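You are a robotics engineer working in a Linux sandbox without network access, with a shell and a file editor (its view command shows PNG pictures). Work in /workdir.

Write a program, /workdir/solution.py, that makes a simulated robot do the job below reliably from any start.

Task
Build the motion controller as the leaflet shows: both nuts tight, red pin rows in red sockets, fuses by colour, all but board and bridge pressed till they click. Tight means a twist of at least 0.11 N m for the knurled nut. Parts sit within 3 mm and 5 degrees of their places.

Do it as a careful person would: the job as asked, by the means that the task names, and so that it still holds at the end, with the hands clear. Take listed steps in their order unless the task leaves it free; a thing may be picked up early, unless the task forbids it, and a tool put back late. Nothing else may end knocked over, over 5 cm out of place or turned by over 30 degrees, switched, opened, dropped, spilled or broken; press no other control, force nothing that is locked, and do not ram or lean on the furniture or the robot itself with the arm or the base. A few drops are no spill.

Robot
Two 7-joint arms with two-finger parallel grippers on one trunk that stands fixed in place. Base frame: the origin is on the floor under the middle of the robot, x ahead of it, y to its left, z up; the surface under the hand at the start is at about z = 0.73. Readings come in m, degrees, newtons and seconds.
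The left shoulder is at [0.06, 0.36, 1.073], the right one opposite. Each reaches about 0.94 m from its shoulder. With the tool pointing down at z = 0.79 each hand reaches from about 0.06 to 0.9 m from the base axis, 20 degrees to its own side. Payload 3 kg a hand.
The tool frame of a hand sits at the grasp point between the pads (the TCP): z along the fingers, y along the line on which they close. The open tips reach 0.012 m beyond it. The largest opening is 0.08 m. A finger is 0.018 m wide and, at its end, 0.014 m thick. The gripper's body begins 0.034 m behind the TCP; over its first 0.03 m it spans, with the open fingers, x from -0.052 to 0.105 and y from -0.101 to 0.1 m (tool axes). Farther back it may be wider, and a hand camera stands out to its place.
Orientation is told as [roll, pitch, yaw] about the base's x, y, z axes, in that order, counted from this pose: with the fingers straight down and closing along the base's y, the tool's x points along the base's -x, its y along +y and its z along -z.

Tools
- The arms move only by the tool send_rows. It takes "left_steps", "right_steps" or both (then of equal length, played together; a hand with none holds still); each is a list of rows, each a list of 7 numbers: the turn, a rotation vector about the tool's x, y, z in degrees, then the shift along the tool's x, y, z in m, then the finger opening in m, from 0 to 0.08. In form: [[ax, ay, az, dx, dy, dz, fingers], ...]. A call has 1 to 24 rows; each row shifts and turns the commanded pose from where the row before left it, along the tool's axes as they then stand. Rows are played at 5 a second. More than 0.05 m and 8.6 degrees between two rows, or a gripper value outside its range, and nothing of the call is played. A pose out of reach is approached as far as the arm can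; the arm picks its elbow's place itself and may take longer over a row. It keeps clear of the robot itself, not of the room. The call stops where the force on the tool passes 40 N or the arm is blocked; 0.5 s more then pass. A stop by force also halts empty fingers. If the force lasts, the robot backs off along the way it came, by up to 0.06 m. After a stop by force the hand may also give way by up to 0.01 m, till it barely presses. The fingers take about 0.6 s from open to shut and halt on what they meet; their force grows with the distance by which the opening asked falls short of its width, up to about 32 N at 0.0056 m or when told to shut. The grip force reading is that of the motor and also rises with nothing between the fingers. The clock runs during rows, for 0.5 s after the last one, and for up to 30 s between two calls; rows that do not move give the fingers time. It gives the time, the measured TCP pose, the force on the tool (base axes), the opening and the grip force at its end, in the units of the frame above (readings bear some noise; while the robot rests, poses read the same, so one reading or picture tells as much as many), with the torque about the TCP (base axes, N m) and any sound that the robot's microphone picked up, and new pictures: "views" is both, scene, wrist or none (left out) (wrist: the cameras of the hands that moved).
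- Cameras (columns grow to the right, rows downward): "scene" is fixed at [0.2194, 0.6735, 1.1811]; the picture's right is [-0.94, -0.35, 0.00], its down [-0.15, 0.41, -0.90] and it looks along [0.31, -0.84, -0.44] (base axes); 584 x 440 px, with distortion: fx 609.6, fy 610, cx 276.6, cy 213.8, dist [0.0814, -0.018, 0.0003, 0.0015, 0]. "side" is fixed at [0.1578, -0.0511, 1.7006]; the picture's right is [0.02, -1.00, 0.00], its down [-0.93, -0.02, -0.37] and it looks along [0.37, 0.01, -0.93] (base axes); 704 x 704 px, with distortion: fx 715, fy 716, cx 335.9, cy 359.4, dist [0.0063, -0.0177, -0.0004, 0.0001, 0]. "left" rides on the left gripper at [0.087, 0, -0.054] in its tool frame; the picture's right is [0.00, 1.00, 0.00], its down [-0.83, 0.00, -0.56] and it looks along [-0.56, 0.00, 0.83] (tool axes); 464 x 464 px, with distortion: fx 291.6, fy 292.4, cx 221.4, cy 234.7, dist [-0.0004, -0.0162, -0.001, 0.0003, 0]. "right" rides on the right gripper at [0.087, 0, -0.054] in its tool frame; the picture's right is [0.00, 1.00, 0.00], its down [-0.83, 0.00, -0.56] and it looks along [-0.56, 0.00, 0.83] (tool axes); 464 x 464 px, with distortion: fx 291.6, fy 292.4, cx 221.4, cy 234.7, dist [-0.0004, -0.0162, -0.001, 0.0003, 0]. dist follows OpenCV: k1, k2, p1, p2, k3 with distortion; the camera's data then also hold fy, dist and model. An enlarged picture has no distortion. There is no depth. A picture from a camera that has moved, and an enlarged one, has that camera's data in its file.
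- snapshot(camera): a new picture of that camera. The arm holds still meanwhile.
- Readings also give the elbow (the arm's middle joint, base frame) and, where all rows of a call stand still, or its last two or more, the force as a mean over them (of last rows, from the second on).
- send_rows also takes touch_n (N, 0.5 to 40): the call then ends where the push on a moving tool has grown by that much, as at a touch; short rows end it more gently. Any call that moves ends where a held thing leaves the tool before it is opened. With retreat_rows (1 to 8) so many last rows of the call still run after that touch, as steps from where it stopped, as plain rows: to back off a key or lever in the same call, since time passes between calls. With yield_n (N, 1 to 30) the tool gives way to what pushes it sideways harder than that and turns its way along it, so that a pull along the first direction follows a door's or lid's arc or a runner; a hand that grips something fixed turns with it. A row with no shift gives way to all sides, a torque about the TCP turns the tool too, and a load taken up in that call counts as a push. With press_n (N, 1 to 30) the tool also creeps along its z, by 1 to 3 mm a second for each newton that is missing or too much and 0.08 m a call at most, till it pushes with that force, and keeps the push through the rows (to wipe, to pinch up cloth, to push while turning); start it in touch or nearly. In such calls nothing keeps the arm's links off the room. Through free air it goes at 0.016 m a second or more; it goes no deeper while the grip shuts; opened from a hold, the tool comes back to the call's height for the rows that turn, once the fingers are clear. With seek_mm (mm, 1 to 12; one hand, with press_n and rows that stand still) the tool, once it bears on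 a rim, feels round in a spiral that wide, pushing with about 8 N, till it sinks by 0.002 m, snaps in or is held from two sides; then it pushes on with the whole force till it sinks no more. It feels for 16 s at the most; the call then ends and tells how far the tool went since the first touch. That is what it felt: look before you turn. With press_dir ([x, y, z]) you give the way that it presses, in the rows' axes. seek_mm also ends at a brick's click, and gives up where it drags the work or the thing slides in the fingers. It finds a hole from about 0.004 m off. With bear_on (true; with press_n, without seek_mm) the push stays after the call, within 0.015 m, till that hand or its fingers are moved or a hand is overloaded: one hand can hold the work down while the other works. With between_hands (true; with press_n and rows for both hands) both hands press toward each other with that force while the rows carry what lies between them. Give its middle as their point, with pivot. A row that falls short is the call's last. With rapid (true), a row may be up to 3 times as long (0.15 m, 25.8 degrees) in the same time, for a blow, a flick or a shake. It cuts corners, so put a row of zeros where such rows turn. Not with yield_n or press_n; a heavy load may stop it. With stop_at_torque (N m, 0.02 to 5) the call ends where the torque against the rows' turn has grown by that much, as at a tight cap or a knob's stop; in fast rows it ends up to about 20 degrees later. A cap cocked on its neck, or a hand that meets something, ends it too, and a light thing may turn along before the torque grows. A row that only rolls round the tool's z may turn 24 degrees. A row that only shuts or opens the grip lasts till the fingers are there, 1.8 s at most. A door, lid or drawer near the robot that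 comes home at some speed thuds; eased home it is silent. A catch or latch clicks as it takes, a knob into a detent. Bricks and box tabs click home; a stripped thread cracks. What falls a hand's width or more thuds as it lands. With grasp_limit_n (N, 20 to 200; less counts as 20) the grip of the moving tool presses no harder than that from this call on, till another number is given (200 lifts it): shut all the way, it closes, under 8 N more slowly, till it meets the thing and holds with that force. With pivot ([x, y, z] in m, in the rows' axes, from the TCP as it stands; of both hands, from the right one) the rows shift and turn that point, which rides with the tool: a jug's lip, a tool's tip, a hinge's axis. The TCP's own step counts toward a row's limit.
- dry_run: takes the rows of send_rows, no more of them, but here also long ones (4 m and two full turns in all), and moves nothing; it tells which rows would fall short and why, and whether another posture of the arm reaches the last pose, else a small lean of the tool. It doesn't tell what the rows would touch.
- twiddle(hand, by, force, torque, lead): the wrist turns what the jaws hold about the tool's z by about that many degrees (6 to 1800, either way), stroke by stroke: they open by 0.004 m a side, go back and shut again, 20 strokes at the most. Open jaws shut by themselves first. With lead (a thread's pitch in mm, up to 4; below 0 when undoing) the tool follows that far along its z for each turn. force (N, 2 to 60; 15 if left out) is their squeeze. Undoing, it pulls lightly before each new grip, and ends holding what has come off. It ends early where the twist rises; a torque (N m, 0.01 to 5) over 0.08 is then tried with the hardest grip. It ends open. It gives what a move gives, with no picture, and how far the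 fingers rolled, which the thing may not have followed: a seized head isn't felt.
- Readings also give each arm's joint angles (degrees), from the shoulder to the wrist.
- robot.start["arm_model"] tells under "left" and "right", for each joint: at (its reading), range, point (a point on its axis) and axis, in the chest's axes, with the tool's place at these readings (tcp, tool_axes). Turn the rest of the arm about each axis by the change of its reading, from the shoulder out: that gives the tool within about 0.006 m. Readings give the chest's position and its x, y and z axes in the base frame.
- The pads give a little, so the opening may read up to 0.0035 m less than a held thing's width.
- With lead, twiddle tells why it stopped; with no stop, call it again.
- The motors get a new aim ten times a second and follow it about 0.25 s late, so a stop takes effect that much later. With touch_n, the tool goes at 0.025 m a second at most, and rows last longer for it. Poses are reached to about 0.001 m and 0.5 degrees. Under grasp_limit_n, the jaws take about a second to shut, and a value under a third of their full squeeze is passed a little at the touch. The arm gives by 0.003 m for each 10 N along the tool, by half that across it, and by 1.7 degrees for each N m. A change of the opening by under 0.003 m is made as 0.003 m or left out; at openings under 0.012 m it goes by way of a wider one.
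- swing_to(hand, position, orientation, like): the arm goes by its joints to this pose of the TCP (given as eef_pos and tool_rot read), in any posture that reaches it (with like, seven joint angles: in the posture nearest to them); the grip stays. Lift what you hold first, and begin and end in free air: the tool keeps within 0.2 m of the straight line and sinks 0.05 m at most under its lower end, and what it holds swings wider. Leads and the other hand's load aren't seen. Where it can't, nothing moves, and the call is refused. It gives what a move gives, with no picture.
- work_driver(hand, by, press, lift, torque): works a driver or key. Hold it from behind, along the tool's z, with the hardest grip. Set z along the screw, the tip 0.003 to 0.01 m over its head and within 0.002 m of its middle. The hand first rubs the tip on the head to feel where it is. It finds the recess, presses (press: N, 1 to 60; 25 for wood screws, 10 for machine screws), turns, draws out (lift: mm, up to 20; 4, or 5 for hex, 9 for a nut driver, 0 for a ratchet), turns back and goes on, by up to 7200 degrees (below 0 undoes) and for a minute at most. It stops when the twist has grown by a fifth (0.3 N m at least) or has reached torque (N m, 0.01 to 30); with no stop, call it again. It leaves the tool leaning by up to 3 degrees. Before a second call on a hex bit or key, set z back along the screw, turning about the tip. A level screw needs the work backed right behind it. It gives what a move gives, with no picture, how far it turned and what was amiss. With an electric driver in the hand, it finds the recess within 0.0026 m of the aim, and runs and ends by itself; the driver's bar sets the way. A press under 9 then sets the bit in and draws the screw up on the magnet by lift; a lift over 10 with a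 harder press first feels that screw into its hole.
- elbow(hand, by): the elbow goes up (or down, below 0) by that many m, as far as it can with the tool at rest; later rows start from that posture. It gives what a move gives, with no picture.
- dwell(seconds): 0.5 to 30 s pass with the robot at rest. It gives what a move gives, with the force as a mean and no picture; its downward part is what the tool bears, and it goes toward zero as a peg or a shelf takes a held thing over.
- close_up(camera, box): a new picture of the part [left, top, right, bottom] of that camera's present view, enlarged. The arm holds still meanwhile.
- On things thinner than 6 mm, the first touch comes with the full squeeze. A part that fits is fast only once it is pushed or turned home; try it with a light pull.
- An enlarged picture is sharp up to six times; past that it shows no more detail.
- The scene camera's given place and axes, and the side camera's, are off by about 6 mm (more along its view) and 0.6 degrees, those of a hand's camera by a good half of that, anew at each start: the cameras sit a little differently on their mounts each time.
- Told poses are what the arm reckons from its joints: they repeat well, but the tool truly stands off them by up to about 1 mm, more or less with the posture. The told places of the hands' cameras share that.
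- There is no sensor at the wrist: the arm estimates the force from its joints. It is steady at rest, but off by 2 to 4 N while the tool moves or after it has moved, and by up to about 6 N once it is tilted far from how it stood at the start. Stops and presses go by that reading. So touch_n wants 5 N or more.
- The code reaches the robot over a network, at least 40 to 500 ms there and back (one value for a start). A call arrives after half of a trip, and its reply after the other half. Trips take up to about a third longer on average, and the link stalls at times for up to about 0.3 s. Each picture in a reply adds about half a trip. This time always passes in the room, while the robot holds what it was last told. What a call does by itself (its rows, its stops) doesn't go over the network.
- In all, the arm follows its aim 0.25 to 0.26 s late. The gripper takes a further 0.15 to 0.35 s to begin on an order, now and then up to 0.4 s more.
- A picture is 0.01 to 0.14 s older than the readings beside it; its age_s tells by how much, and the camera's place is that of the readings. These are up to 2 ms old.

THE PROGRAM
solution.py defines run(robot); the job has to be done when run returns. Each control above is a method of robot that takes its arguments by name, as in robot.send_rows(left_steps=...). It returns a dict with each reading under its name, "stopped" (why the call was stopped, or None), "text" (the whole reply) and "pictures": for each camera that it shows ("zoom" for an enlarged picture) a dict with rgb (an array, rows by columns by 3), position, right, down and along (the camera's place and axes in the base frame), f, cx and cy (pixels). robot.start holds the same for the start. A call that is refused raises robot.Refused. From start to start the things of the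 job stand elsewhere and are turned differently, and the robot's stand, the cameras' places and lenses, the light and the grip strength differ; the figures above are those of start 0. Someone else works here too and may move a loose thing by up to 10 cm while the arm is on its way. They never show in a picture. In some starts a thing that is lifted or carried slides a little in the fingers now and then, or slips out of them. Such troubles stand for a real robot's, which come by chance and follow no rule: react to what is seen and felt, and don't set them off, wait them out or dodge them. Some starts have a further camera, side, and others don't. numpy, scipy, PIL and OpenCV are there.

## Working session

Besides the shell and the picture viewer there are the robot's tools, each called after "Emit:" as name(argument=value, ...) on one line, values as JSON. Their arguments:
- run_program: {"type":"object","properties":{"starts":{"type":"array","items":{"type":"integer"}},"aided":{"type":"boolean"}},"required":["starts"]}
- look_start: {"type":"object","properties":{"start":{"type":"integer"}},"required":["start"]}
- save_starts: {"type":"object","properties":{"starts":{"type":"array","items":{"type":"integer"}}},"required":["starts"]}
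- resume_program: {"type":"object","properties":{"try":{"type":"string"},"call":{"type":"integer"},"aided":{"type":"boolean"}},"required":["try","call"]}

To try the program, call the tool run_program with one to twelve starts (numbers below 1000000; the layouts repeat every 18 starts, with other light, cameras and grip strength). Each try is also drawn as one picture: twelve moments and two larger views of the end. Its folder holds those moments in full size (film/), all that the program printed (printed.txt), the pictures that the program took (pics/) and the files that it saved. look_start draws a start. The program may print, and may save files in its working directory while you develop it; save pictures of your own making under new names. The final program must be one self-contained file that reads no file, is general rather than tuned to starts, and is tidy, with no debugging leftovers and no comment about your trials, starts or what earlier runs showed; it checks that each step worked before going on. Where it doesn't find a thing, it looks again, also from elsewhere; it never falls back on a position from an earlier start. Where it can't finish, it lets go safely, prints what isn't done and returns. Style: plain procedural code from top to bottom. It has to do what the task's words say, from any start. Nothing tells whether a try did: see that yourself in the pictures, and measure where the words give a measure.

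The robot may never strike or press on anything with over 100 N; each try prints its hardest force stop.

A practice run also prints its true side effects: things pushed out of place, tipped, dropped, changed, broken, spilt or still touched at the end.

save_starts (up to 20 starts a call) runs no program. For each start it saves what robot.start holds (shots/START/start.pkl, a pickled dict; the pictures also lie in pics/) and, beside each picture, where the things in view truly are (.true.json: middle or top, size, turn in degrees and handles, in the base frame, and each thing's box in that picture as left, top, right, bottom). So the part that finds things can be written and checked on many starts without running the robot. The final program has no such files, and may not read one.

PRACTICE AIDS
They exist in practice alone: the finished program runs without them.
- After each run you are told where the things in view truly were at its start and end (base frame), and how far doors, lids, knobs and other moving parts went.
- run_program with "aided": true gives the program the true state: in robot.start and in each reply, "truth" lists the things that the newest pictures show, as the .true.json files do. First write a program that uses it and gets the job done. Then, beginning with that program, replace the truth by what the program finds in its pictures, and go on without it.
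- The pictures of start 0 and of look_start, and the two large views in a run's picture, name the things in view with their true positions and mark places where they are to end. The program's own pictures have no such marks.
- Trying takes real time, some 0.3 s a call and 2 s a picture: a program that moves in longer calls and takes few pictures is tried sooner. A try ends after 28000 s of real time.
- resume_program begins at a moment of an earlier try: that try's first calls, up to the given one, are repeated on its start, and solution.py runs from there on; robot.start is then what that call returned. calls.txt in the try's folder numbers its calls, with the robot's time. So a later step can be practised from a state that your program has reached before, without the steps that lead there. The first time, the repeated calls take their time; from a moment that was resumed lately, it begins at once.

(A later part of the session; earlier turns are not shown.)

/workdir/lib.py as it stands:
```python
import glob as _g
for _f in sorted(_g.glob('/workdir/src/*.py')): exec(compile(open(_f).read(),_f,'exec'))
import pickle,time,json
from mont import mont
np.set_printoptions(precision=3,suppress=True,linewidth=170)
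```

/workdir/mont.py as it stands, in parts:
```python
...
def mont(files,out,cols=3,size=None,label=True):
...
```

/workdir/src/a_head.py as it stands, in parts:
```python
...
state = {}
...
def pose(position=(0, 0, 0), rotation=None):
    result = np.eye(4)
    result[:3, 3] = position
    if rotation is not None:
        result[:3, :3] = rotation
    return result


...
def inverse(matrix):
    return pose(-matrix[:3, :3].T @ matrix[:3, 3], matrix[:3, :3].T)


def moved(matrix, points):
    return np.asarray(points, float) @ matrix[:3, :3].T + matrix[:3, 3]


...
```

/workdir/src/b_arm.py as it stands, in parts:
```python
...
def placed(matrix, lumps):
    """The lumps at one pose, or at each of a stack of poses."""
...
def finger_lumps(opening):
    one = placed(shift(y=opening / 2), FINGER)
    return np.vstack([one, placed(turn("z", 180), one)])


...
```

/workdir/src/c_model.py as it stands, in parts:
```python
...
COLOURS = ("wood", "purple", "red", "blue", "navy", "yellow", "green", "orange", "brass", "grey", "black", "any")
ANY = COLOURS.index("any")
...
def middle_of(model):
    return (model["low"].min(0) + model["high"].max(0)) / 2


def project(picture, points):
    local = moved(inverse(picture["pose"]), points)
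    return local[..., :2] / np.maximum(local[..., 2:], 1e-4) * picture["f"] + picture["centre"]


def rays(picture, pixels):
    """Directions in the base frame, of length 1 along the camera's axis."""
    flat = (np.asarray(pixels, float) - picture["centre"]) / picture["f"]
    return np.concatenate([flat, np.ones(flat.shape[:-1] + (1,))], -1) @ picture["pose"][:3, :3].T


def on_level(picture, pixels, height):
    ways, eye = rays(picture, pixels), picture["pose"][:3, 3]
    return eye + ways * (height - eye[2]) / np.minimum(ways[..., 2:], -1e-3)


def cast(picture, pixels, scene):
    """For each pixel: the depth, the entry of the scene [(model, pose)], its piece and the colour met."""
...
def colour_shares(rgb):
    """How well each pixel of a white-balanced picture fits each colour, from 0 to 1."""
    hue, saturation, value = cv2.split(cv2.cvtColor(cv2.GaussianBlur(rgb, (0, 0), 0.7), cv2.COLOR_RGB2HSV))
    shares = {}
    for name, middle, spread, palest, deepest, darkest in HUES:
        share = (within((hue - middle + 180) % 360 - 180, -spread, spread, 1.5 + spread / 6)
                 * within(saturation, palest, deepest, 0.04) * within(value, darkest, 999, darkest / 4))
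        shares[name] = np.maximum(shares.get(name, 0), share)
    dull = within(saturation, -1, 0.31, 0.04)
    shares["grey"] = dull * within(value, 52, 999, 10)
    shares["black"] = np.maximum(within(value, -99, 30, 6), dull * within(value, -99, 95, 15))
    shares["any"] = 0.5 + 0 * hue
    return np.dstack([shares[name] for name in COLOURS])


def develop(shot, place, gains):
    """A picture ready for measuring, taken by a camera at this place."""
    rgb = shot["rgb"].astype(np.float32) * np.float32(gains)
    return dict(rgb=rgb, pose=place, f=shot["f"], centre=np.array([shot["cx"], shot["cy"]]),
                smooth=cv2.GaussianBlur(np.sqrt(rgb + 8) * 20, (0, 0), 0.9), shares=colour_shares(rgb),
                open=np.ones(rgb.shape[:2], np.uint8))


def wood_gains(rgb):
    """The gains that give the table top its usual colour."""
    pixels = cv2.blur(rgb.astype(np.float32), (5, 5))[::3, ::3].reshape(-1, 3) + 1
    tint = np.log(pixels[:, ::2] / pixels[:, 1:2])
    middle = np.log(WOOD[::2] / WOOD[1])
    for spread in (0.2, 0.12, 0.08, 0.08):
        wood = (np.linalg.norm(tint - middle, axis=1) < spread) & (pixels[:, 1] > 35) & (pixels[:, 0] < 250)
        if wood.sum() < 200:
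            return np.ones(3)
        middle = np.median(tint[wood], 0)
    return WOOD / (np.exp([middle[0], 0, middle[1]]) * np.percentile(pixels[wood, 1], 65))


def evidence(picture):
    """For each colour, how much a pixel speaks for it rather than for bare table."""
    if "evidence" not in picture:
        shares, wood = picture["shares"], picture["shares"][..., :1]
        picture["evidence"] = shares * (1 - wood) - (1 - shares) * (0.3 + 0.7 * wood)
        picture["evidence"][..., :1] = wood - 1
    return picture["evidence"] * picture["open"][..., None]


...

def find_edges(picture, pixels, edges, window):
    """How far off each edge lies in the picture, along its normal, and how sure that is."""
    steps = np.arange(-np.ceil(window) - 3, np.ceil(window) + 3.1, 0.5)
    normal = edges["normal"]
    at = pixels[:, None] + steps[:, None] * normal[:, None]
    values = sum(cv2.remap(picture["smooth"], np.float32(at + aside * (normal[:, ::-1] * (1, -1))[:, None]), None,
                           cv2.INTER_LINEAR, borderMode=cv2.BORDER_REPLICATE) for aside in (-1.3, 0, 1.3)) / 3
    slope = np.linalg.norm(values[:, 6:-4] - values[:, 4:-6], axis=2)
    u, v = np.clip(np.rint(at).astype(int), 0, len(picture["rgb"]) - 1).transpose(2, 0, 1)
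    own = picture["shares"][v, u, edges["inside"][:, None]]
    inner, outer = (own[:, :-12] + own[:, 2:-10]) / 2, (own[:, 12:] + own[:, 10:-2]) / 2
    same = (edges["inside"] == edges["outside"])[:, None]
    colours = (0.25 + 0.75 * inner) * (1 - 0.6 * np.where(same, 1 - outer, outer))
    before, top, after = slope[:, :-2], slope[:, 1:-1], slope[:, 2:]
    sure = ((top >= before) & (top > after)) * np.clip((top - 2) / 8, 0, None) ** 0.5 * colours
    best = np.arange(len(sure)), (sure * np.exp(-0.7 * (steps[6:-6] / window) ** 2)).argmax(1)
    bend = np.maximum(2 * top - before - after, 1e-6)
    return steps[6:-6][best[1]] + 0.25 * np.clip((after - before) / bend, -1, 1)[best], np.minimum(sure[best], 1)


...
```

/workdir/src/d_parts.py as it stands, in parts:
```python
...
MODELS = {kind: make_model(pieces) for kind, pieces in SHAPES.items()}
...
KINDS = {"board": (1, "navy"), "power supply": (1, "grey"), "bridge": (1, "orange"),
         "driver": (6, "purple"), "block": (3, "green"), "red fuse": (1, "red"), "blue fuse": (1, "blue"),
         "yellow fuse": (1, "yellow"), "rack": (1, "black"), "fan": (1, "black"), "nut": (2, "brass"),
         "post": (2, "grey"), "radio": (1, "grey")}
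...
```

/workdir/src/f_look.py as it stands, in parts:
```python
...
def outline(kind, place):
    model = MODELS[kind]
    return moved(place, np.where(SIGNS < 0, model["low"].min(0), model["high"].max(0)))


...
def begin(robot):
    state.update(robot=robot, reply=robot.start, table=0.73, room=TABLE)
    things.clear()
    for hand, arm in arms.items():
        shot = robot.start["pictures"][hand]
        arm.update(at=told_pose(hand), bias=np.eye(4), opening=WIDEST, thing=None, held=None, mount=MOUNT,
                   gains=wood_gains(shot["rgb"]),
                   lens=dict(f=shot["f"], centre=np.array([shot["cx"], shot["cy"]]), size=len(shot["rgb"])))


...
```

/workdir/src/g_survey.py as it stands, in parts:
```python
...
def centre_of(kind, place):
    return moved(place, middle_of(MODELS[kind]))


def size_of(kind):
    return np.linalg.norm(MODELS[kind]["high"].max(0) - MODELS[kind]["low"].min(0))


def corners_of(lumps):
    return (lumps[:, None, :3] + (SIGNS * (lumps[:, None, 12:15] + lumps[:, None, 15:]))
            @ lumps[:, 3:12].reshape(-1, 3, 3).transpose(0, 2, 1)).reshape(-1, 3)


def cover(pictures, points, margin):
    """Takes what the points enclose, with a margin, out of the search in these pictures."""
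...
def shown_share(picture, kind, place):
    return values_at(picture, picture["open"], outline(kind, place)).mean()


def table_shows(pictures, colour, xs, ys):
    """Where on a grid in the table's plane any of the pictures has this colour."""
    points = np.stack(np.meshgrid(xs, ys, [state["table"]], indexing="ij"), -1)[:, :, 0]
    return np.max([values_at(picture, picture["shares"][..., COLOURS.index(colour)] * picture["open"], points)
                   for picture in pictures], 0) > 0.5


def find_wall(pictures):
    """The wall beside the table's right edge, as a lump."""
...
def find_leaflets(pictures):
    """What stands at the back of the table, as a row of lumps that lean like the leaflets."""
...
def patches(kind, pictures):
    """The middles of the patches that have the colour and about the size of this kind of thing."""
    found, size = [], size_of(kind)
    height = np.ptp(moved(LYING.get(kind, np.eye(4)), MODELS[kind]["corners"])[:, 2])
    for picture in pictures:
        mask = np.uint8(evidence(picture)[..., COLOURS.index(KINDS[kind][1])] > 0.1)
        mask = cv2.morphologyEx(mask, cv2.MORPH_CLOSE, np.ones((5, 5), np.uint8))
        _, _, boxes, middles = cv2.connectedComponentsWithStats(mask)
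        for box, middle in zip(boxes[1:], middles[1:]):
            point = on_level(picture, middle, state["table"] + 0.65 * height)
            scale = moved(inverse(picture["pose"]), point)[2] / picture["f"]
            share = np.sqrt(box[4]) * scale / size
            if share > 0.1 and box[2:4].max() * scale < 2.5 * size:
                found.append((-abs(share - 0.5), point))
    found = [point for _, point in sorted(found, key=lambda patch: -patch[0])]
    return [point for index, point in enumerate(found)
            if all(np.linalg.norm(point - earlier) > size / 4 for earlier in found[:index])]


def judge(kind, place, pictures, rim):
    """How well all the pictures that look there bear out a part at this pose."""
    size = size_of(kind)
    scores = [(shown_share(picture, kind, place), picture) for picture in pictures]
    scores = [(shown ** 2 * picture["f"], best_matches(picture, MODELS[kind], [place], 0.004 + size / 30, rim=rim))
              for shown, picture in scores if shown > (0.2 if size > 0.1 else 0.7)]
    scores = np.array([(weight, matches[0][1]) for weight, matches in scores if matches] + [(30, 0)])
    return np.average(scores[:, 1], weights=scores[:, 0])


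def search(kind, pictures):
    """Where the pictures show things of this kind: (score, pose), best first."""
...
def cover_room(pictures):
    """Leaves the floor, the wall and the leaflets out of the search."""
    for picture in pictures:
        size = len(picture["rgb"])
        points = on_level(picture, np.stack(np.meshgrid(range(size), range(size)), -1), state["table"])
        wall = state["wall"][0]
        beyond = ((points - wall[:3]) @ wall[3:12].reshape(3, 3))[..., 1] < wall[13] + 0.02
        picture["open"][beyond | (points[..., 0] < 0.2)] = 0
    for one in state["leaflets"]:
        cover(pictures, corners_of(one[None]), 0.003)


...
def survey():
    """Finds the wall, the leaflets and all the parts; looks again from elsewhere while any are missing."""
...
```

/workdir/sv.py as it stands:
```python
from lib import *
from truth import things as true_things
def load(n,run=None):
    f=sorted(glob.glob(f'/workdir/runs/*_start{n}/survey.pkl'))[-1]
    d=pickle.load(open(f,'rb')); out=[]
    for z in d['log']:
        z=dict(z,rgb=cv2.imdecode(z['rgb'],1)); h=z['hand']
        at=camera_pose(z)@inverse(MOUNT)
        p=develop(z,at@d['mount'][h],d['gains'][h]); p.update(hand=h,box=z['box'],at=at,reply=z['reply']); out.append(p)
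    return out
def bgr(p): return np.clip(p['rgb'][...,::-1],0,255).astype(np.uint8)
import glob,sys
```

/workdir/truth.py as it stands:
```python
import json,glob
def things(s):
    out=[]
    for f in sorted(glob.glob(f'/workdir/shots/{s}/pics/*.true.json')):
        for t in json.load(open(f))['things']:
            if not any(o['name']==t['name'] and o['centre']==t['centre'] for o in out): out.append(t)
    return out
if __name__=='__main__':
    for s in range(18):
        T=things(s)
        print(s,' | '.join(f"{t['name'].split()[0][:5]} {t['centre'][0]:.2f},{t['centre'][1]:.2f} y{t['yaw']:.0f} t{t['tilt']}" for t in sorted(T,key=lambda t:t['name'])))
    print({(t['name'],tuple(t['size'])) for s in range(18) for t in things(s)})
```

Emit:
run_program(starts=[4,5,6,7,8,9,10])

```text
start 4: the program ran to its end; ended at 20 s after 34 calls; force stops 0; side effects: none; picture: runs/009_start4/film.png
truly, at the start (base frame, m): power supply middle [0.49, -0.124, 0.755], turned 134.0 degrees; control board middle [0.489, 0.11, 0.742], turned -87.0 degrees; fan bridge middle [0.327, -0.133, 0.736], turned -90.0 degrees; stepper driver middle [0.361, 0.188, 0.737], turned -139.0 degrees; stepper driver middle [0.268, -0.066, 0.737], turned 144.0 degrees; stepper driver middle [0.657, 0.097, 0.737], turned 64.0 degrees; stepper driver middle [0.304, 0.059, 0.737], turned -173.0 degrees; stepper driver middle [0.39, 0.029, 0.737], turned 177.0 degrees; stepper driver middle [0.589, 0.03, 0.737], turned -169.0 degrees; radio module middle [0.402, -0.433, 0.738], turned -130.0 degrees; ten amp fuse middle [0.608, -0.422, 0.733], turned -140.0 degrees; fifteen amp fuse middle [0.586, -0.299, 0.733], turned 175.0 degrees; twenty amp fuse middle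 [0.551, -0.381, 0.736], turned -16.0 degrees; terminal block middle [0.265, -0.207, 0.736], turned 140.0 degrees; terminal block middle [0.465, -0.468, 0.736], turned -42.0 degrees; terminal block middle [0.3, -0.434, 0.736], turned 121.0 degrees
truly, at the end (base frame, m): power supply middle [0.49, -0.124, 0.755], turned 134.0 degrees; control board middle [0.489, 0.11, 0.742], turned -87.0 degrees; fan bridge middle [0.327, -0.133, 0.736], turned -90.0 degrees; stepper driver middle [0.361, 0.188, 0.737], turned -139.0 degrees; stepper driver middle [0.268, -0.066, 0.737], turned 144.0 degrees; stepper driver middle [0.657, 0.097, 0.737], turned 64.0 degrees; stepper driver middle [0.304, 0.059, 0.737], turned -173.0 degrees; stepper driver middle [0.39, 0.029, 0.737], turned 177.0 degrees; stepper driver middle [0.589, 0.03, 0.737], turned -169.0 degrees; radio module middle [0.402, -0.433, 0.738], turned -130.0 degrees; ten amp fuse middle [0.608, -0.422, 0.733], turned -140.0 degrees; fifteen amp fuse middle [0.586, -0.299, 0.733], turned 175.0 degrees; twenty amp fuse middle [0.551, -0.381, 0.736], turned -16.0 degrees; terminal block middle [0.265, -0.207, 0.736], turned 140.0 degrees; terminal block middle [0.465, -0.468, 0.736], turned -42.0 degrees; terminal block middle [0.3, -0.434, 0.736], turned 121.0 degrees
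24 real 585

start 5: the program ran to its end; ended at 30 s after 33 calls; force stops 0; side effects: none; picture: runs/009_start5/film.png
truly, at the start (base frame, m): power supply middle [0.458, -0.113, 0.755], turned -94.0 degrees; control board middle [0.508, 0.188, 0.742], turned 26.0 degrees; fan bridge middle [0.316, -0.052, 0.736], turned -97.0 degrees; stepper driver middle [0.509, 0.049, 0.737], turned 94.0 degrees; stepper driver middle [0.352, 0.116, 0.737], turned 30.0 degrees; stepper driver middle [0.281, 0.106, 0.737], turned -175.0 degrees; stepper driver middle [0.393, 0.035, 0.737], turned -45.0 degrees; stepper driver middle [0.605, 0.038, 0.737], turned 113.0 degrees; stepper driver middle [0.601, -0.046, 0.737], turned 122.0 degrees; radio module middle [0.404, -0.498, 0.738], turned 178.0 degrees; ten amp fuse middle [0.539, -0.46, 0.733], turned 101.0 degrees; fifteen amp fuse middle [0.574, -0.235, 0.733], turned -114.0 degrees; twenty amp fuse middle [0.465, -0.26, 0.733], turned 137.0 degrees; terminal block middle [0.301, -0.217, 0.736], turned -148.0 degrees; terminal block middle [0.583, -0.149, 0.736], turned 83.0 degrees; terminal block middle [0.46, -0.491, 0.736], turned 86.0 degrees
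truly, at the end (base frame, m): power supply middle [0.458, -0.113, 0.755], turned -94.0 degrees; control board middle [0.508, 0.188, 0.742], turned 26.0 degrees; fan bridge middle [0.316, -0.052, 0.736], turned -97.0 degrees; stepper driver middle [0.509, 0.049, 0.737], turned 94.0 degrees; stepper driver middle [0.352, 0.116, 0.737], turned 30.0 degrees; stepper driver middle [0.281, 0.106, 0.737], turned -175.0 degrees; stepper driver middle [0.393, 0.035, 0.737], turned -45.0 degrees; stepper driver middle [0.605, 0.038, 0.737], turned 113.0 degrees; stepper driver middle [0.601, -0.046, 0.737], turned 122.0 degrees; radio module middle [0.404, -0.498, 0.738], turned 178.0 degrees; ten amp fuse middle [0.539, -0.46, 0.733], turned 101.0 degrees; fifteen amp fuse middle [0.574, -0.235, 0.733], turned -114.0 degrees; twenty amp fuse middle [0.465, -0.26, 0.733], turned 137.0 degrees; terminal block middle [0.301, -0.217, 0.736], turned -148.0 degrees; terminal block middle [0.583, -0.149, 0.736], turned 83.0 degrees; terminal block middle [0.46, -0.491, 0.736], turned 86.0 degrees
24 real 607

start 6: the program ran to its end; ended at 21 s after 33 calls; force stops 0; side effects: none; picture: runs/009_start6/film.png
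truly, at the start (base frame, m): power supply middle [0.566, -0.247, 0.755], turned 89.0 degrees; control board middle [0.542, -0.023, 0.742], turned -94.0 degrees; fan bridge middle [0.411, -0.253, 0.736], turned 113.0 degrees; stepper driver middle [0.688, -0.036, 0.737], turned -12.0 degrees; stepper driver middle [0.432, -0.028, 0.737], turned -147.0 degrees; stepper driver middle [0.452, 0.065, 0.737], turned -41.0 degrees; stepper driver middle [0.432, -0.095, 0.737], turned -24.0 degrees; stepper driver middle [0.317, -0.19, 0.737], turned 35.0 degrees; stepper driver middle [0.325, -0.314, 0.737], turned -83.0 degrees; radio module middle [0.53, -0.525, 0.738], turned -5.0 degrees; ten amp fuse middle [0.572, -0.537, 0.733], turned -3.0 degrees; fifteen amp fuse middle [0.662, -0.377, 0.733], turned -77.0 degrees; twenty amp fuse middle [0.646, -0.481, 0.733], turned -58.0 degrees; terminal block middle [0.601, -0.579, 0.736], turned 119.0 degrees; terminal block middle [0.524, -0.403, 0.736], turned -45.0 degrees; terminal block middle [0.372, -0.461, 0.736], turned -157.0 degrees
truly, at the end (base frame, m): power supply middle [0.566, -0.247, 0.755], turned 89.0 degrees; control board middle [0.542, -0.023, 0.742], turned -94.0 degrees; fan bridge middle [0.411, -0.253, 0.736], turned 113.0 degrees; stepper driver middle [0.688, -0.036, 0.737], turned -12.0 degrees; stepper driver middle [0.432, -0.028, 0.737], turned -147.0 degrees; stepper driver middle [0.452, 0.065, 0.737], turned -41.0 degrees; stepper driver middle [0.432, -0.095, 0.737], turned -24.0 degrees; stepper driver middle [0.317, -0.19, 0.737], turned 35.0 degrees; stepper driver middle [0.325, -0.314, 0.737], turned -83.0 degrees; radio module middle [0.53, -0.525, 0.738], turned -5.0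 degrees; ten amp fuse middle [0.572, -0.537, 0.733], turned -3.0 degrees; fifteen amp fuse middle [0.662, -0.377, 0.733], turned -77.0 degrees; twenty amp fuse middle [0.646, -0.481, 0.733], turned -58.0 degrees; terminal block middle [0.601, -0.579, 0.736], turned 119.0 degrees; terminal block middle [0.524, -0.403, 0.736], turned -45.0 degrees; terminal block middle [0.372, -0.461, 0.736], turned -157.0 degrees
24 real 598

start 7: the program ran to its end; ended at 19 s after 32 calls; force stops 0; side effects: none; picture: runs/009_start7/film.png
truly, at the start (base frame, m): power supply middle [0.498, -0.194, 0.755], turned -88.0 degrees; control board middle [0.546, 0.16, 0.742], turned 11.0 degrees; fan bridge middle [0.388, -0.148, 0.736], turned -89.0 degrees; stepper driver middle [0.432, 0.011, 0.737], turned 159.0 degrees; stepper driver middle [0.629, -0.234, 0.737], turned 5.0 degrees; stepper driver middle [0.332, -0.115, 0.737], turned 178.0 degrees; stepper driver middle [0.365, 0.001, 0.737], turned 118.0 degrees; stepper driver middle [0.621, -0.061, 0.737], turned 22.0 degrees; stepper driver middle [0.631, -0.173, 0.737], turned 80.0 degrees; radio module middle [0.507, -0.49, 0.738], turned -53.0 degrees; ten amp fuse middle [0.596, -0.462, 0.734], turned 89.0 degrees; fifteen amp fuse middle [0.649, -0.311, 0.733], turned -112.0 degrees; twenty amp fuse middle [0.595, -0.38, 0.735], turned -175.0 degrees; terminal block middle [0.61, -0.119, 0.736], turned -37.0 degrees; terminal block middle [0.651, -0.406, 0.736], turned 36.0 degrees; terminal block middle [0.355, -0.4, 0.736], turned -11.0 degrees
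truly, at the end (base frame, m): power supply middle [0.498, -0.194, 0.755], turned -88.0 degrees; control board middle [0.546, 0.16, 0.742], turned 11.0 degrees; fan bridge middle [0.388, -0.148, 0.736], turned -89.0 degrees; stepper driver middle [0.432, 0.011, 0.737], turned 159.0 degrees; stepper driver middle [0.629, -0.234, 0.737], turned 5.0 degrees; stepper driver middle [0.332, -0.115, 0.737], turned 178.0 degrees; stepper driver middle [0.365, 0.001, 0.737], turned 118.0 degrees; stepper driver middle [0.621, -0.061, 0.737], turned 22.0 degrees; stepper driver middle [0.631, -0.173, 0.737], turned 80.0 degrees; radio module middle [0.507, -0.49, 0.738], turned -53.0 degrees; ten amp fuse middle [0.596, -0.462, 0.734], turned 89.0 degrees; fifteen amp fuse middle [0.649, -0.311, 0.733], turned -112.0 degrees; twenty amp fuse middle [0.595, -0.38, 0.735], turned -175.0 degrees; terminal block middle [0.61, -0.119, 0.736], turned -37.0 degrees; terminal block middle [0.651, -0.406, 0.736], turned 36.0 degrees; terminal block middle [0.355, -0.4, 0.736], turned -11.0 degrees
24 real 611

start 8: the program did not end by itself; ended at 22 s after 33 calls; force stops 0; side effects: none; picture: runs/009_start8/film.png
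truly, at the start (base frame, m): power supply middle [0.549, -0.115, 0.755], turned -87.0 degrees; control board middle [0.62, 0.145, 0.742], turned -63.0 degrees; fan bridge middle [0.439, -0.143, 0.736], turned -89.0 degrees; stepper driver middle [0.505, 0.058, 0.737], turned 102.0 degrees; stepper driver middle [0.456, 0.035, 0.737], turned -132.0 degrees; stepper driver middle [0.398, 0.02, 0.737], turned 96.0 degrees; stepper driver middle [0.68, -0.048, 0.737], turned 164.0 degrees; stepper driver middle [0.702, -0.001, 0.737], turned -144.0 degrees; stepper driver middle [0.441, -0.288, 0.737], turned 93.0 degrees; radio module middle [0.509, -0.326, 0.738], turned 99.0 degrees; ten amp fuse middle [0.607, -0.444, 0.733], turned -12.0 degrees; fifteen amp fuse middle [0.682, -0.21, 0.733], turned 177.0 degrees; twenty amp fuse middle [0.702, -0.355, 0.733], turned -60.0 degrees; terminal block middle [0.691, -0.287, 0.736], turned -176.0 degrees; terminal block middle [0.621, -0.493, 0.736], turned 12.0 degrees; terminal block middle [0.656, -0.134, 0.736], turned 76.0 degrees
truly, at the end (base frame, m): power supply middle [0.549, -0.115, 0.755], turned -87.0 degrees; control board middle [0.62, 0.145, 0.742], turned -63.0 degrees; fan bridge middle [0.439, -0.143, 0.736], turned -89.0 degrees; stepper driver middle [0.505, 0.058, 0.737], turned 102.0 degrees; stepper driver middle [0.456, 0.035, 0.737], turned -132.0 degrees; stepper driver middle [0.398, 0.02, 0.737], turned 96.0 degrees; stepper driver middle [0.68, -0.048, 0.737], turned 164.0 degrees; stepper driver middle [0.702, -0.001, 0.737], turned -144.0 degrees; stepper driver middle [0.441, -0.288, 0.737], turned 93.0 degrees; radio module middle [0.509, -0.326, 0.738], turned 99.0 degrees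; ten amp fuse middle [0.607, -0.444, 0.733], turned -12.0 degrees; fifteen amp fuse middle [0.682, -0.21, 0.733], turned 177.0 degrees; twenty amp fuse middle [0.702, -0.355, 0.733], turned -60.0 degrees; terminal block middle [0.691, -0.287, 0.736], turned -176.0 degrees; terminal block middle [0.621, -0.493, 0.736], turned 12.0 degrees; terminal block middle [0.656, -0.134, 0.736], turned 76.0 degrees

start 9: the program ran to its end; ended at 75 s after 58 calls; force stops 0; side effects: none; picture: runs/009_start9/film.png
truly, at the start (base frame, m): power supply middle [0.587, -0.182, 0.755], turned 2.0 degrees; control board middle [0.612, 0.091, 0.742], turned -91.0 degrees; fan bridge middle [0.409, -0.097, 0.736], turned -92.0 degrees; stepper driver middle [0.433, 0.168, 0.737], turned 26.0 degrees; stepper driver middle [0.722, -0.034, 0.737], turned -92.0 degrees; stepper driver middle [0.467, 0.012, 0.737], turned -147.0 degrees; stepper driver middle [0.611, -0.043, 0.737], turned -43.0 degrees; stepper driver middle [0.485, -0.071, 0.737], turned 153.0 degrees; stepper driver middle [0.396, 0.227, 0.737], turned 51.0 degrees; radio module middle [0.411, -0.244, 0.738], turned -79.0 degrees; ten amp fuse middle [0.598, -0.467, 0.733], turned 55.0 degrees; fifteen amp fuse middle [0.62, -0.337, 0.735], turned -131.0 degrees; twenty amp fuse middle [0.699, -0.329, 0.733], turned 39.0 degrees; terminal block middle [0.699, 0.064, 0.736], turned -149.0 degrees; terminal block middle [0.527, -0.446, 0.736], turned 65.0 degrees; terminal block middle [0.412, -0.424, 0.736], turned -161.0 degrees
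truly, at the end (base frame, m): power supply middle [0.587, -0.182, 0.755], turned 2.0 degrees; control board middle [0.612, 0.091, 0.742], turned -91.0 degrees; fan bridge middle [0.409, -0.097, 0.736], turned -92.0 degrees; stepper driver middle [0.433, 0.168, 0.737], turned 26.0 degrees; stepper driver middle [0.722, -0.034, 0.737], turned -92.0 degrees; stepper driver middle [0.467, 0.012, 0.737], turned -147.0 degrees; stepper driver middle [0.611, -0.043, 0.737], turned -43.0 degrees; stepper driver middle [0.485, -0.071, 0.737], turned 153.0 degrees; stepper driver middle [0.396, 0.227, 0.737], turned 51.0 degrees; radio module middle [0.411, -0.244, 0.738], turned -79.0 degrees; ten amp fuse middle [0.598, -0.467, 0.733], turned 55.0 degrees; fifteen amp fuse middle [0.62, -0.337, 0.735], turned -131.0 degrees; twenty amp fuse middle [0.699, -0.329, 0.733], turned 39.0 degrees; terminal block middle [0.699, 0.064, 0.736], turned -149.0 degrees; terminal block middle [0.527, -0.446, 0.736], turned 65.0 degrees; terminal block middle [0.412, -0.424, 0.736], turned -161.0 degrees
42 real 651

start 10: the program ran to its end; ended at 99 s after 84 calls; force stops 0; side effects: none; picture: runs/009_start10/film.png
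truly, at the start (base frame, m): power supply middle [0.733, -0.127, 0.755], turned -89.0 degrees; control board middle [0.746, 0.138, 0.742], turned 95.0 degrees; fan bridge middle [0.486, -0.19, 0.736], turned 101.0 degrees; stepper driver middle [0.528, 0.071, 0.737], turned 54.0 degrees; stepper driver middle [0.601, 0.033, 0.737], turned 51.0 degrees; stepper driver middle [0.562, -0.032, 0.737], turned 88.0 degrees; stepper driver middle [0.48, 0.146, 0.737], turned -129.0 degrees; stepper driver middle [0.549, 0.128, 0.737], turned -97.0 degrees; stepper driver middle [0.473, 0.224, 0.737], turned 82.0 degrees; radio module middle [0.647, -0.412, 0.738], turned -28.0 degrees; ten amp fuse middle [0.764, -0.462, 0.733], turned 35.0 degrees; fifteen amp fuse middle [0.665, -0.344, 0.733], turned 12.0 degrees; twenty amp fuse middle [0.788, -0.34, 0.733], turned 99.0 degrees; terminal block middle [0.492, -0.395, 0.736], turned 91.0 degrees; terminal block middle [0.639, -0.208, 0.736], turned -116.0 degrees; terminal block middle [0.628, -0.124, 0.736], turned -121.0 degrees
truly, at the end (base frame, m): power supply middle [0.733, -0.127, 0.755], turned -89.0 degrees; control board middle [0.746, 0.138, 0.742], turned 95.0 degrees; fan bridge middle [0.486, -0.19, 0.736], turned 101.0 degrees; stepper driver middle [0.528, 0.071, 0.737], turned 54.0 degrees; stepper driver middle [0.601, 0.033, 0.737], turned 51.0 degrees; stepper driver middle [0.562, -0.032, 0.737], turned 88.0 degrees; stepper driver middle [0.48, 0.146, 0.737], turned -129.0 degrees; stepper driver middle [0.549, 0.128, 0.737], turned -97.0 degrees; stepper driver middle [0.473, 0.224, 0.737], turned 82.0 degrees; radio module middle [0.647, -0.412, 0.738], turned -28.0 degrees; ten amp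 fuse middle [0.764, -0.462, 0.733], turned 35.0 degrees; fifteen amp fuse middle [0.665, -0.344, 0.733], turned 12.0 degrees; twenty amp fuse middle [0.788, -0.34, 0.733], turned 99.0 degrees; terminal block middle [0.492, -0.395, 0.736], turned 91.0 degrees; terminal block middle [0.639, -0.208, 0.736], turned -116.0 degrees; terminal block middle [0.628, -0.124, 0.736], turned -121.0 degrees
60 real 678
```

```bash
cd /workdir && tail -5 runs/009_start8/printed.txt; tail -3 runs/009_start8/calls.txt | cut -c1-200; cat runs/009_start9/printed.txt runs/009_start10/printed.txt; free -m; cat /sys/fs/cgroup/memory.max /sys/fs/cgroup/memory.events /sys/fs/cgroup/memory.peak 2>/dev/null; ls -la runs/009_start4; df -h /workdir | tail -1; env | grep -i thread
```

```text
31 21.6 s close_up
32 21.8 s close_up
33 21.9 s close_up
42 real 651
60 real 678
               total        used        free      shared  buff/cache   available
Mem:            3984         330        3587          13         286        3654
Swap:              0           0           0
total 7512
drwxr-xr-x  4 agent agent    4096 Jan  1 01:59 .
drwxr-xr-x 21 agent agent    4096 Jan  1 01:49 ..
-rw-r--r--  1 agent agent     625 Jan  1  1970 calls.txt
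drwxr-xr-x  2 agent agent    4096 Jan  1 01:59 film
-rw-r--r--  1 agent agent  967683 Jan  1  1970 film.png
drwxr-xr-x  2 agent agent    4096 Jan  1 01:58 pics
-rw-r--r--  1 agent agent      12 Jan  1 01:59 printed.txt
-rw-r--r--  1 agent agent   56836 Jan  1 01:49 solution.py
-rw-r--r--  1 agent agent 6636059 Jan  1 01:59 survey.pkl
/dev/vda        252G  1.9G   80G   3% /
```

```bash
cd /workdir && python3 - <<'EOF'
s=open('src/c_model.py').read()
s=s.replace('''    """How well each pixel of a white-balanced picture fits each colour, from 0 to 1."""''','''    """For each colour, how well each pixel of a white-balanced picture fits it, from 0 to 255."""''')
s=s.replace("    return np.dstack([shares[name] for name in COLOURS])","    return np.array([np.uint8(255 * shares[name]) for name in COLOURS])")
a=s.index('def develop'); b=s.index('def wood_gains')
s=s[:a]+'''def develop(shot, place, gains):
    """A picture ready for measuring, taken by a camera at this place."""
    rgb = shot["rgb"].astype(np.float32) * np.float32(gains)
    return dict(pose=place, f=shot["f"], centre=np.array([shot["cx"], shot["cy"]]), size=len(rgb),
                smooth=np.int16(cv2.GaussianBlur(np.sqrt(rgb + 8) * 1000, (0, 0), 0.9)), shares=colour_shares(rgb),
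                open=np.ones(rgb.shape[:2], np.uint8))


'''+s[b:]
a=s.index('def evidence'); b=s.index('def find_edges')
s=s[:a]+'''def evidence(picture, colour, low, high, step=1):
    """How much each cell between low and high speaks for the colour rather than for bare table."""
    field = np.zeros((high - low)[::-1], np.float32)
    first, last = np.clip([low, high], 0, picture["size"] // step)
    if (last > first).all():
        part = np.s_[first[1] * step:last[1] * step, first[0] * step:last[0] * step]
        share, wood = (picture["shares"][index][part] / np.float32(255) for index in (colour, 0))
        value = share * (1 - wood) - (1 - share) * (0.3 + 0.7 * wood) if colour else wood - 1
        (left, top), (right, bottom) = first - low, last - low
        field[top:bottom, left:right] = cv2.resize(value * picture["open"][part], (int(right - left), int(bottom - top)),
                                                   interpolation=cv2.INTER_AREA)
    return field


def best_matches(picture, model, candidates, radius, others=(), normal=(0, 0, 1), detail=36, rim=0.0):
    """Slides each candidate pose in its plane to where the colours fit best: (area, share, pose), best first.

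    With a rim, bare table is expected that far round the outline.
    """
    eye = picture["pose"][:3, 3]
    scale = picture["f"] / max(moved(inverse(picture["pose"]) @ candidates[0], middle_of(model))[2], 0.03)
    step = max(1, int(round(np.linalg.norm(model["high"].max(0) - model["low"].min(0)) * scale / detail)))
    reach, rim = int(radius * scale / step) + 1, int(np.ceil(rim * scale / step))
    outlines = np.array([project(picture, moved(place, model["corners"])) for place in candidates])
    outlines = np.clip(outlines, -picture["size"], 2 * picture["size"]) / step
    lows, highs = np.int64(np.floor(outlines.min(1))) - rim, np.int64(np.ceil(outlines.max(1))) + 1 + rim
    fields = {colour: evidence(picture, colour, lows.min(0) - reach, highs.max(0) + reach, step)
              for colour in {0, *model["colour"]} - {ANY}}
    offsets = np.stack(np.meshgrid(*[np.arange(-reach, reach + 1)] * 2), -1).reshape(-1, 2)
    found = []
    for place, low, high in zip(candidates, lows, highs):
        cells = np.stack(np.meshgrid(np.arange(low[0], high[0]), np.arange(low[1], high[1])), -1)
        _, entry, _, colour = cast(picture, (cells.reshape(-1, 2) + 0.5) * step - 0.5, [(model, place), *others])
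        entry, colour = entry.reshape(cells.shape[:2]), colour.reshape(cells.shape[:2])
        around = cv2.dilate(np.uint8(entry == 0), np.ones((2 * rim + 1, 2 * rim + 1), np.uint8)) & (entry < 0)
        colour = np.where((entry == 0) & (colour != ANY), colour, around - 1.0)
        (left, top), (right, bottom) = low - lows.min(0), high - lows.min(0) + 2 * reach
        total = np.zeros(len(offsets))
        for index in np.unique(colour[colour >= 0]):
            total += cv2.matchTemplate(fields[index][top:bottom, left:right], np.float32(colour == index),
                                       cv2.TM_CCORR).ravel()
        best = (total - 1e-3 * (offsets ** 2).sum(1)).argmax()
        middle = moved(place, middle_of(model))
        way = rays(picture, project(picture, middle) + offsets[best] * step)
        slid = eye + way * np.dot(middle - eye, normal) / np.dot(way, normal)
        found.append((total[best] * (step / scale) ** 2, total[best] / max((colour > 0).sum(), 1),
                      pose(slid - middle) @ place))
    return sorted(found, key=lambda match: -match[0])


'''+s[b:]
s=s.replace('''    values = sum(cv2.remap(picture["smooth"], np.float32(at + aside * (normal[:, ::-1] * (1, -1))[:, None]), None,
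                           cv2.INTER_LINEAR, borderMode=cv2.BORDER_REPLICATE) for aside in (-1.3, 0, 1.3)) / 3''','''    values = sum(cv2.remap(picture["smooth"], np.float32(at + aside * (normal[:, ::-1] * (1, -1))[:, None]), None,
                           cv2.INTER_LINEAR, borderMode=cv2.BORDER_REPLICATE) / 150 for aside in (-1.3, 0, 1.3))''')
s=s.replace('''len(picture["rgb"])''','''picture["size"]''')
s=s.replace('''own = picture["shares"][v, u, edges["inside"][:, None]]''','''own = picture["shares"][edges["inside"][:, None], v, u] / 255''')
open('src/c_model.py','w').write(s)
s=open('src/g_survey.py').read()
s=s.replace('''picture["shares"][..., COLOURS.index(colour)] * picture["open"], points)
                   for picture in pictures], 0) > 0.5''','''picture["shares"][COLOURS.index(colour)] * picture["open"], points)
                   for picture in pictures], 0) > 127''')
s=s.replace('''        mask = np.uint8(evidence(picture)[..., COLOURS.index(KINDS[kind][1])] > 0.1)
''','''        whole = np.array([(0, 0), (picture["size"],) * 2])
        mask = np.uint8(evidence(picture, COLOURS.index(KINDS[kind][1]), *whole) > 0.1)
''')
s=s.replace('''        size = len(picture["rgb"])
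        points = on_level(picture, np.stack(np.meshgrid(range(size), range(size)), -1), state["table"])
''','''        points = on_level(picture, np.indices(picture["open"].shape).T, state["table"])
''')
s=s.replace('''    scores = np.array([(weight, matches[0][1]) for weight, matches in scores if matches] + [(30, 0)])''','''    scores = np.array([(weight, matches[0][1]) for weight, matches in scores] + [(30, 0)])''')
open('src/g_survey.py','w').write(s)
s=open('src/f_look.py').read()
s=s.replace('''    state.update(robot=robot,''','''    cv2.setNumThreads(1)
    state.update(robot=robot,''')
open('src/f_look.py','w').write(s)
s=open('sv.py').read()
s=s.replace("p.update(hand=h,","p.update(rgb=z['rgb'],gains=d['gains'][h],hand=h,").replace("np.clip(p['rgb'][...,::-1],0,255)","np.clip((p['rgb']*p['gains'])[...,::-1],0,255)")
s=s.replace("f=sorted(glob.glob(f'/workdir/runs/*_start{n}/survey.pkl'))[-1]","f=sorted(glob.glob(f'/workdir/runs/*_start{n}/survey.pkl'))[-1]; cv2.setNumThreads(1)")
open('sv.py','w').write(s)
EOF
cat > t4.py <<'EOF'
from sv import *
import resource
def prep(n,k=0):
    state.update(table=0.73); P=[p for p in load(n) if p['box'][2]-p['box'][0] in (269,270,464)]
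    for p in P:
        for f in np.split(placed(p['at'],finger_lumps(0.08)),2): cover([p],corners_of(f),0.002)
        if p['box'][3]==464: p['open'][445:]=0
    return P[:20] if k==0 else P[20+18*(k-1):20+18*k]
if __name__=='__main__':
  for n in map(int,sys.argv[1:]):
    P=prep(n); t=time.process_time(); w=find_wall(P); line=f'{n} wall {w[0,1]+0.14:.3f} {w[0,6]:.2f}'
    state.update(wall=w,leaflets=np.zeros((0,16))); cover_room(P)
    found=[]
    for kind,(count,col) in KINDS.items():
        if kind=='bridge': L=state['leaflets']=find_leaflets(P); cover_room(P)
        F=search(kind,P)
        line+=f" | {kind[:6]} {min([f[0] for f in F[:count]]+[9 if len(F)>=count else -1]):.2f}"+(f"/{F[count][0]:.2f}" if len(F)>count and F[count][0]>0.15 else '')
        for sc,pl in F[:count]: cover(P,moved(pl,MODELS[kind]['corners']),0.003); found.append((kind,pl))
    T=true_things(n); miss=[t['name'] for t in T if min(np.linalg.norm(centre_of(k,pl)[:2]-t['centre'][:2]) for k,pl in found)>0.008]
    print(line,miss,f'{time.process_time()-t:.0f}s',resource.getrusage(0).ru_maxrss//1000)
    pickle.dump(dict(things=found,wall=w,leaflets=L),open(f'v/lay{n}.pkl','wb'))
    ims=[bgr(p)//(2-p['open'][...,None]) for p in P if p['box'][3]==464]
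    mont(ims,f'v/s{n}.jpg',3,464)
EOF
export OMP_NUM_THREADS=1 OPENBLAS_NUM_THREADS=1; python3 t4.py 0 1 2 3 4 & python3 t4.py 5 6 7 9 10; wait
```

```text
0 wall -0.548 0.00 | board 0.61 | power  0.52/0.16 | bridge 0.61 | driver 0.35 | block 0.64 | red fu 0.73 | blue f 0.63 | yellow 0.33 | rack 0.52/0.32 | fan 0.63/0.26 | nut 0.59 | post 0.53/0.15 | radio 0.37 [] 14s 218
1 wall -0.598 0.01 | board 0.52 | power  0.55 | bridge 0.61 | driver 0.37 | block 0.68 | red fu 0.74 | blue f 0.61 | yellow 0.78 | rack 0.54/0.20 | fan 0.50/0.20 | nut 0.64 | post 0.68/0.20 | radio 0.47 [] 14s 308
2 wall -0.548 0.00 | board 0.67 | power  0.42/0.21 | bridge 0.72 | driver 0.39 | block 0.78 | red fu 0.75 | blue f 0.62 | yellow 0.68 | rack 0.66 | fan 0.46/0.24 | nut 0.67 | post 0.56 | radio 0.51 [] 15s 312
3 wall -0.550 0.00 | board 0.64 | power  0.45/0.23 | bridge 0.62 | driver 0.41 | block 0.71 | red fu 0.75 | blue f 0.69 | yellow 0.73 | rack 0.62 | fan 0.62/0.17 | nut 0.65 | post 0.60/0.20 | radio 0.51 ['power supply'] 15s 314
4 wall -0.550 0.00 | board 0.57 | power  0.57/0.20 | bridge 0.61 | driver 0.34 | block 0.72 | red fu 0.74 | blue f 0.66 | yellow 0.76 | rack 0.63/0.27 | fan 0.65/0.21 | nut 0.66 | post 0.63/0.21 | radio 0.57 [] 15s 324
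5 wall -0.550 0.00 | board 0.57 | power  0.63 | bridge 0.63 | driver 0.29 | block 0.71 | red fu 0.76 | blue f 0.56 | yellow 0.67 | rack 0.60/0.23 | fan 0.43/0.20 | nut 0.53 | post 0.56 | radio 0.52/0.23 [] 16s 231
6 wall -0.648 0.00 | board 0.54 | power  0.59/0.20 | bridge 0.74 | driver 0.35 | block 0.70 | red fu 0.75 | blue f 0.64 | yellow 0.70 | rack 0.64/0.43 | fan 0.47/0.17 | nut 0.65 | post 0.67 | radio 0.57/0.21 [] 15s 334
7 wall -0.598 0.00 | board 0.57 | power  0.62/0.16 | bridge 0.69 | driver 0.38 | block 0.80 | red fu 0.75 | blue f 0.60 | yellow 0.71 | rack 0.64/0.37 | fan 0.51/0.47 | nut 0.66 | post 0.57/0.22 | radio 0.59 [] 16s 339
9 wall -0.546 0.00 | board 0.63 | power  0.61 | bridge 0.66 | driver 0.35 | block 0.79 | red fu 0.76 | blue f 0.11 | yellow 0.71 | rack 0.51 | fan 0.52/0.21 | nut 0.57 | post 0.58/0.16 | radio 0.49 [] 16s 429
10 wall -0.546 0.00 | board 0.60 | power  0.59/0.34 | bridge 0.72 | driver 0.24 | block 0.68 | red fu 0.66 | blue f 0.58 | yellow 0.70 | rack 0.63 | fan 0.51/0.18 | nut 0.59 | post 0.48 | radio 0.50 [] 14s 531
```

```bash
cd /workdir && export OMP_NUM_THREADS=1 OPENBLAS_NUM_THREADS=1; cat > t6.py <<'EOF'
from t4 import *
ims=[]
for n,kind in ((7,'fan'),(6,'rack'),(9,'blue fuse'),(10,'power supply'),(10,'driver')):
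    P=prep(n); L=pickle.load(open(f'v/lay{n}.pkl','rb')); state.update(wall=L['wall'],leaflets=L['leaflets'] if kind!='power supply' else L['leaflets'][:0]); cover_room(P)
    for k,pl in L['things']:
        if k==kind: break
        cover(P,moved(pl,MODELS[k]['corners']),0.003)
    F=search(kind,P); sc,pl=F[1 if kind in('fan','rack','power supply') else 5 if kind=='driver' else 0]; c=centre_of(kind,pl); print(n,kind,sc,c)
    V=sorted([p for p in P if shown_share(p,kind,pl)>0.2],key=lambda p:-p['f'])[:4]
    for p in V:
        u,v=project(p,c); r=60 if size_of(kind)<.1 else 120
        im=cv2.getRectSubPix(bgr(p),(2*r,2*r),(float(u),float(v))); im=cv2.resize(im,(240,240),interpolation=cv2.INTER_CUBIC)
        cv2.putText(im,f"{best_matches(p,MODELS[kind],[pl],0.005)[0][1]:.2f}",(3,15),0,.5,(0,255,255),1); ims.append(im)
    ims+=[ims[0]*0]*(4-len(V))
mont(ims,'v/a.jpg',8,200)
EOF
python3 t6.py
```

```text
7 fan 0.466744788709624 [ 0.271 -0.294  0.74 ]
6 rack 0.42640489233668766 [ 0.593 -0.46   0.735]
9 blue fuse 0.11097619179260622 [ 0.627 -0.337  0.732]
10 power supply 0.34269772937498305 [ 0.753 -0.14   0.755]
10 driver 0.24428993023717163 [0.548 0.126 0.737]
```

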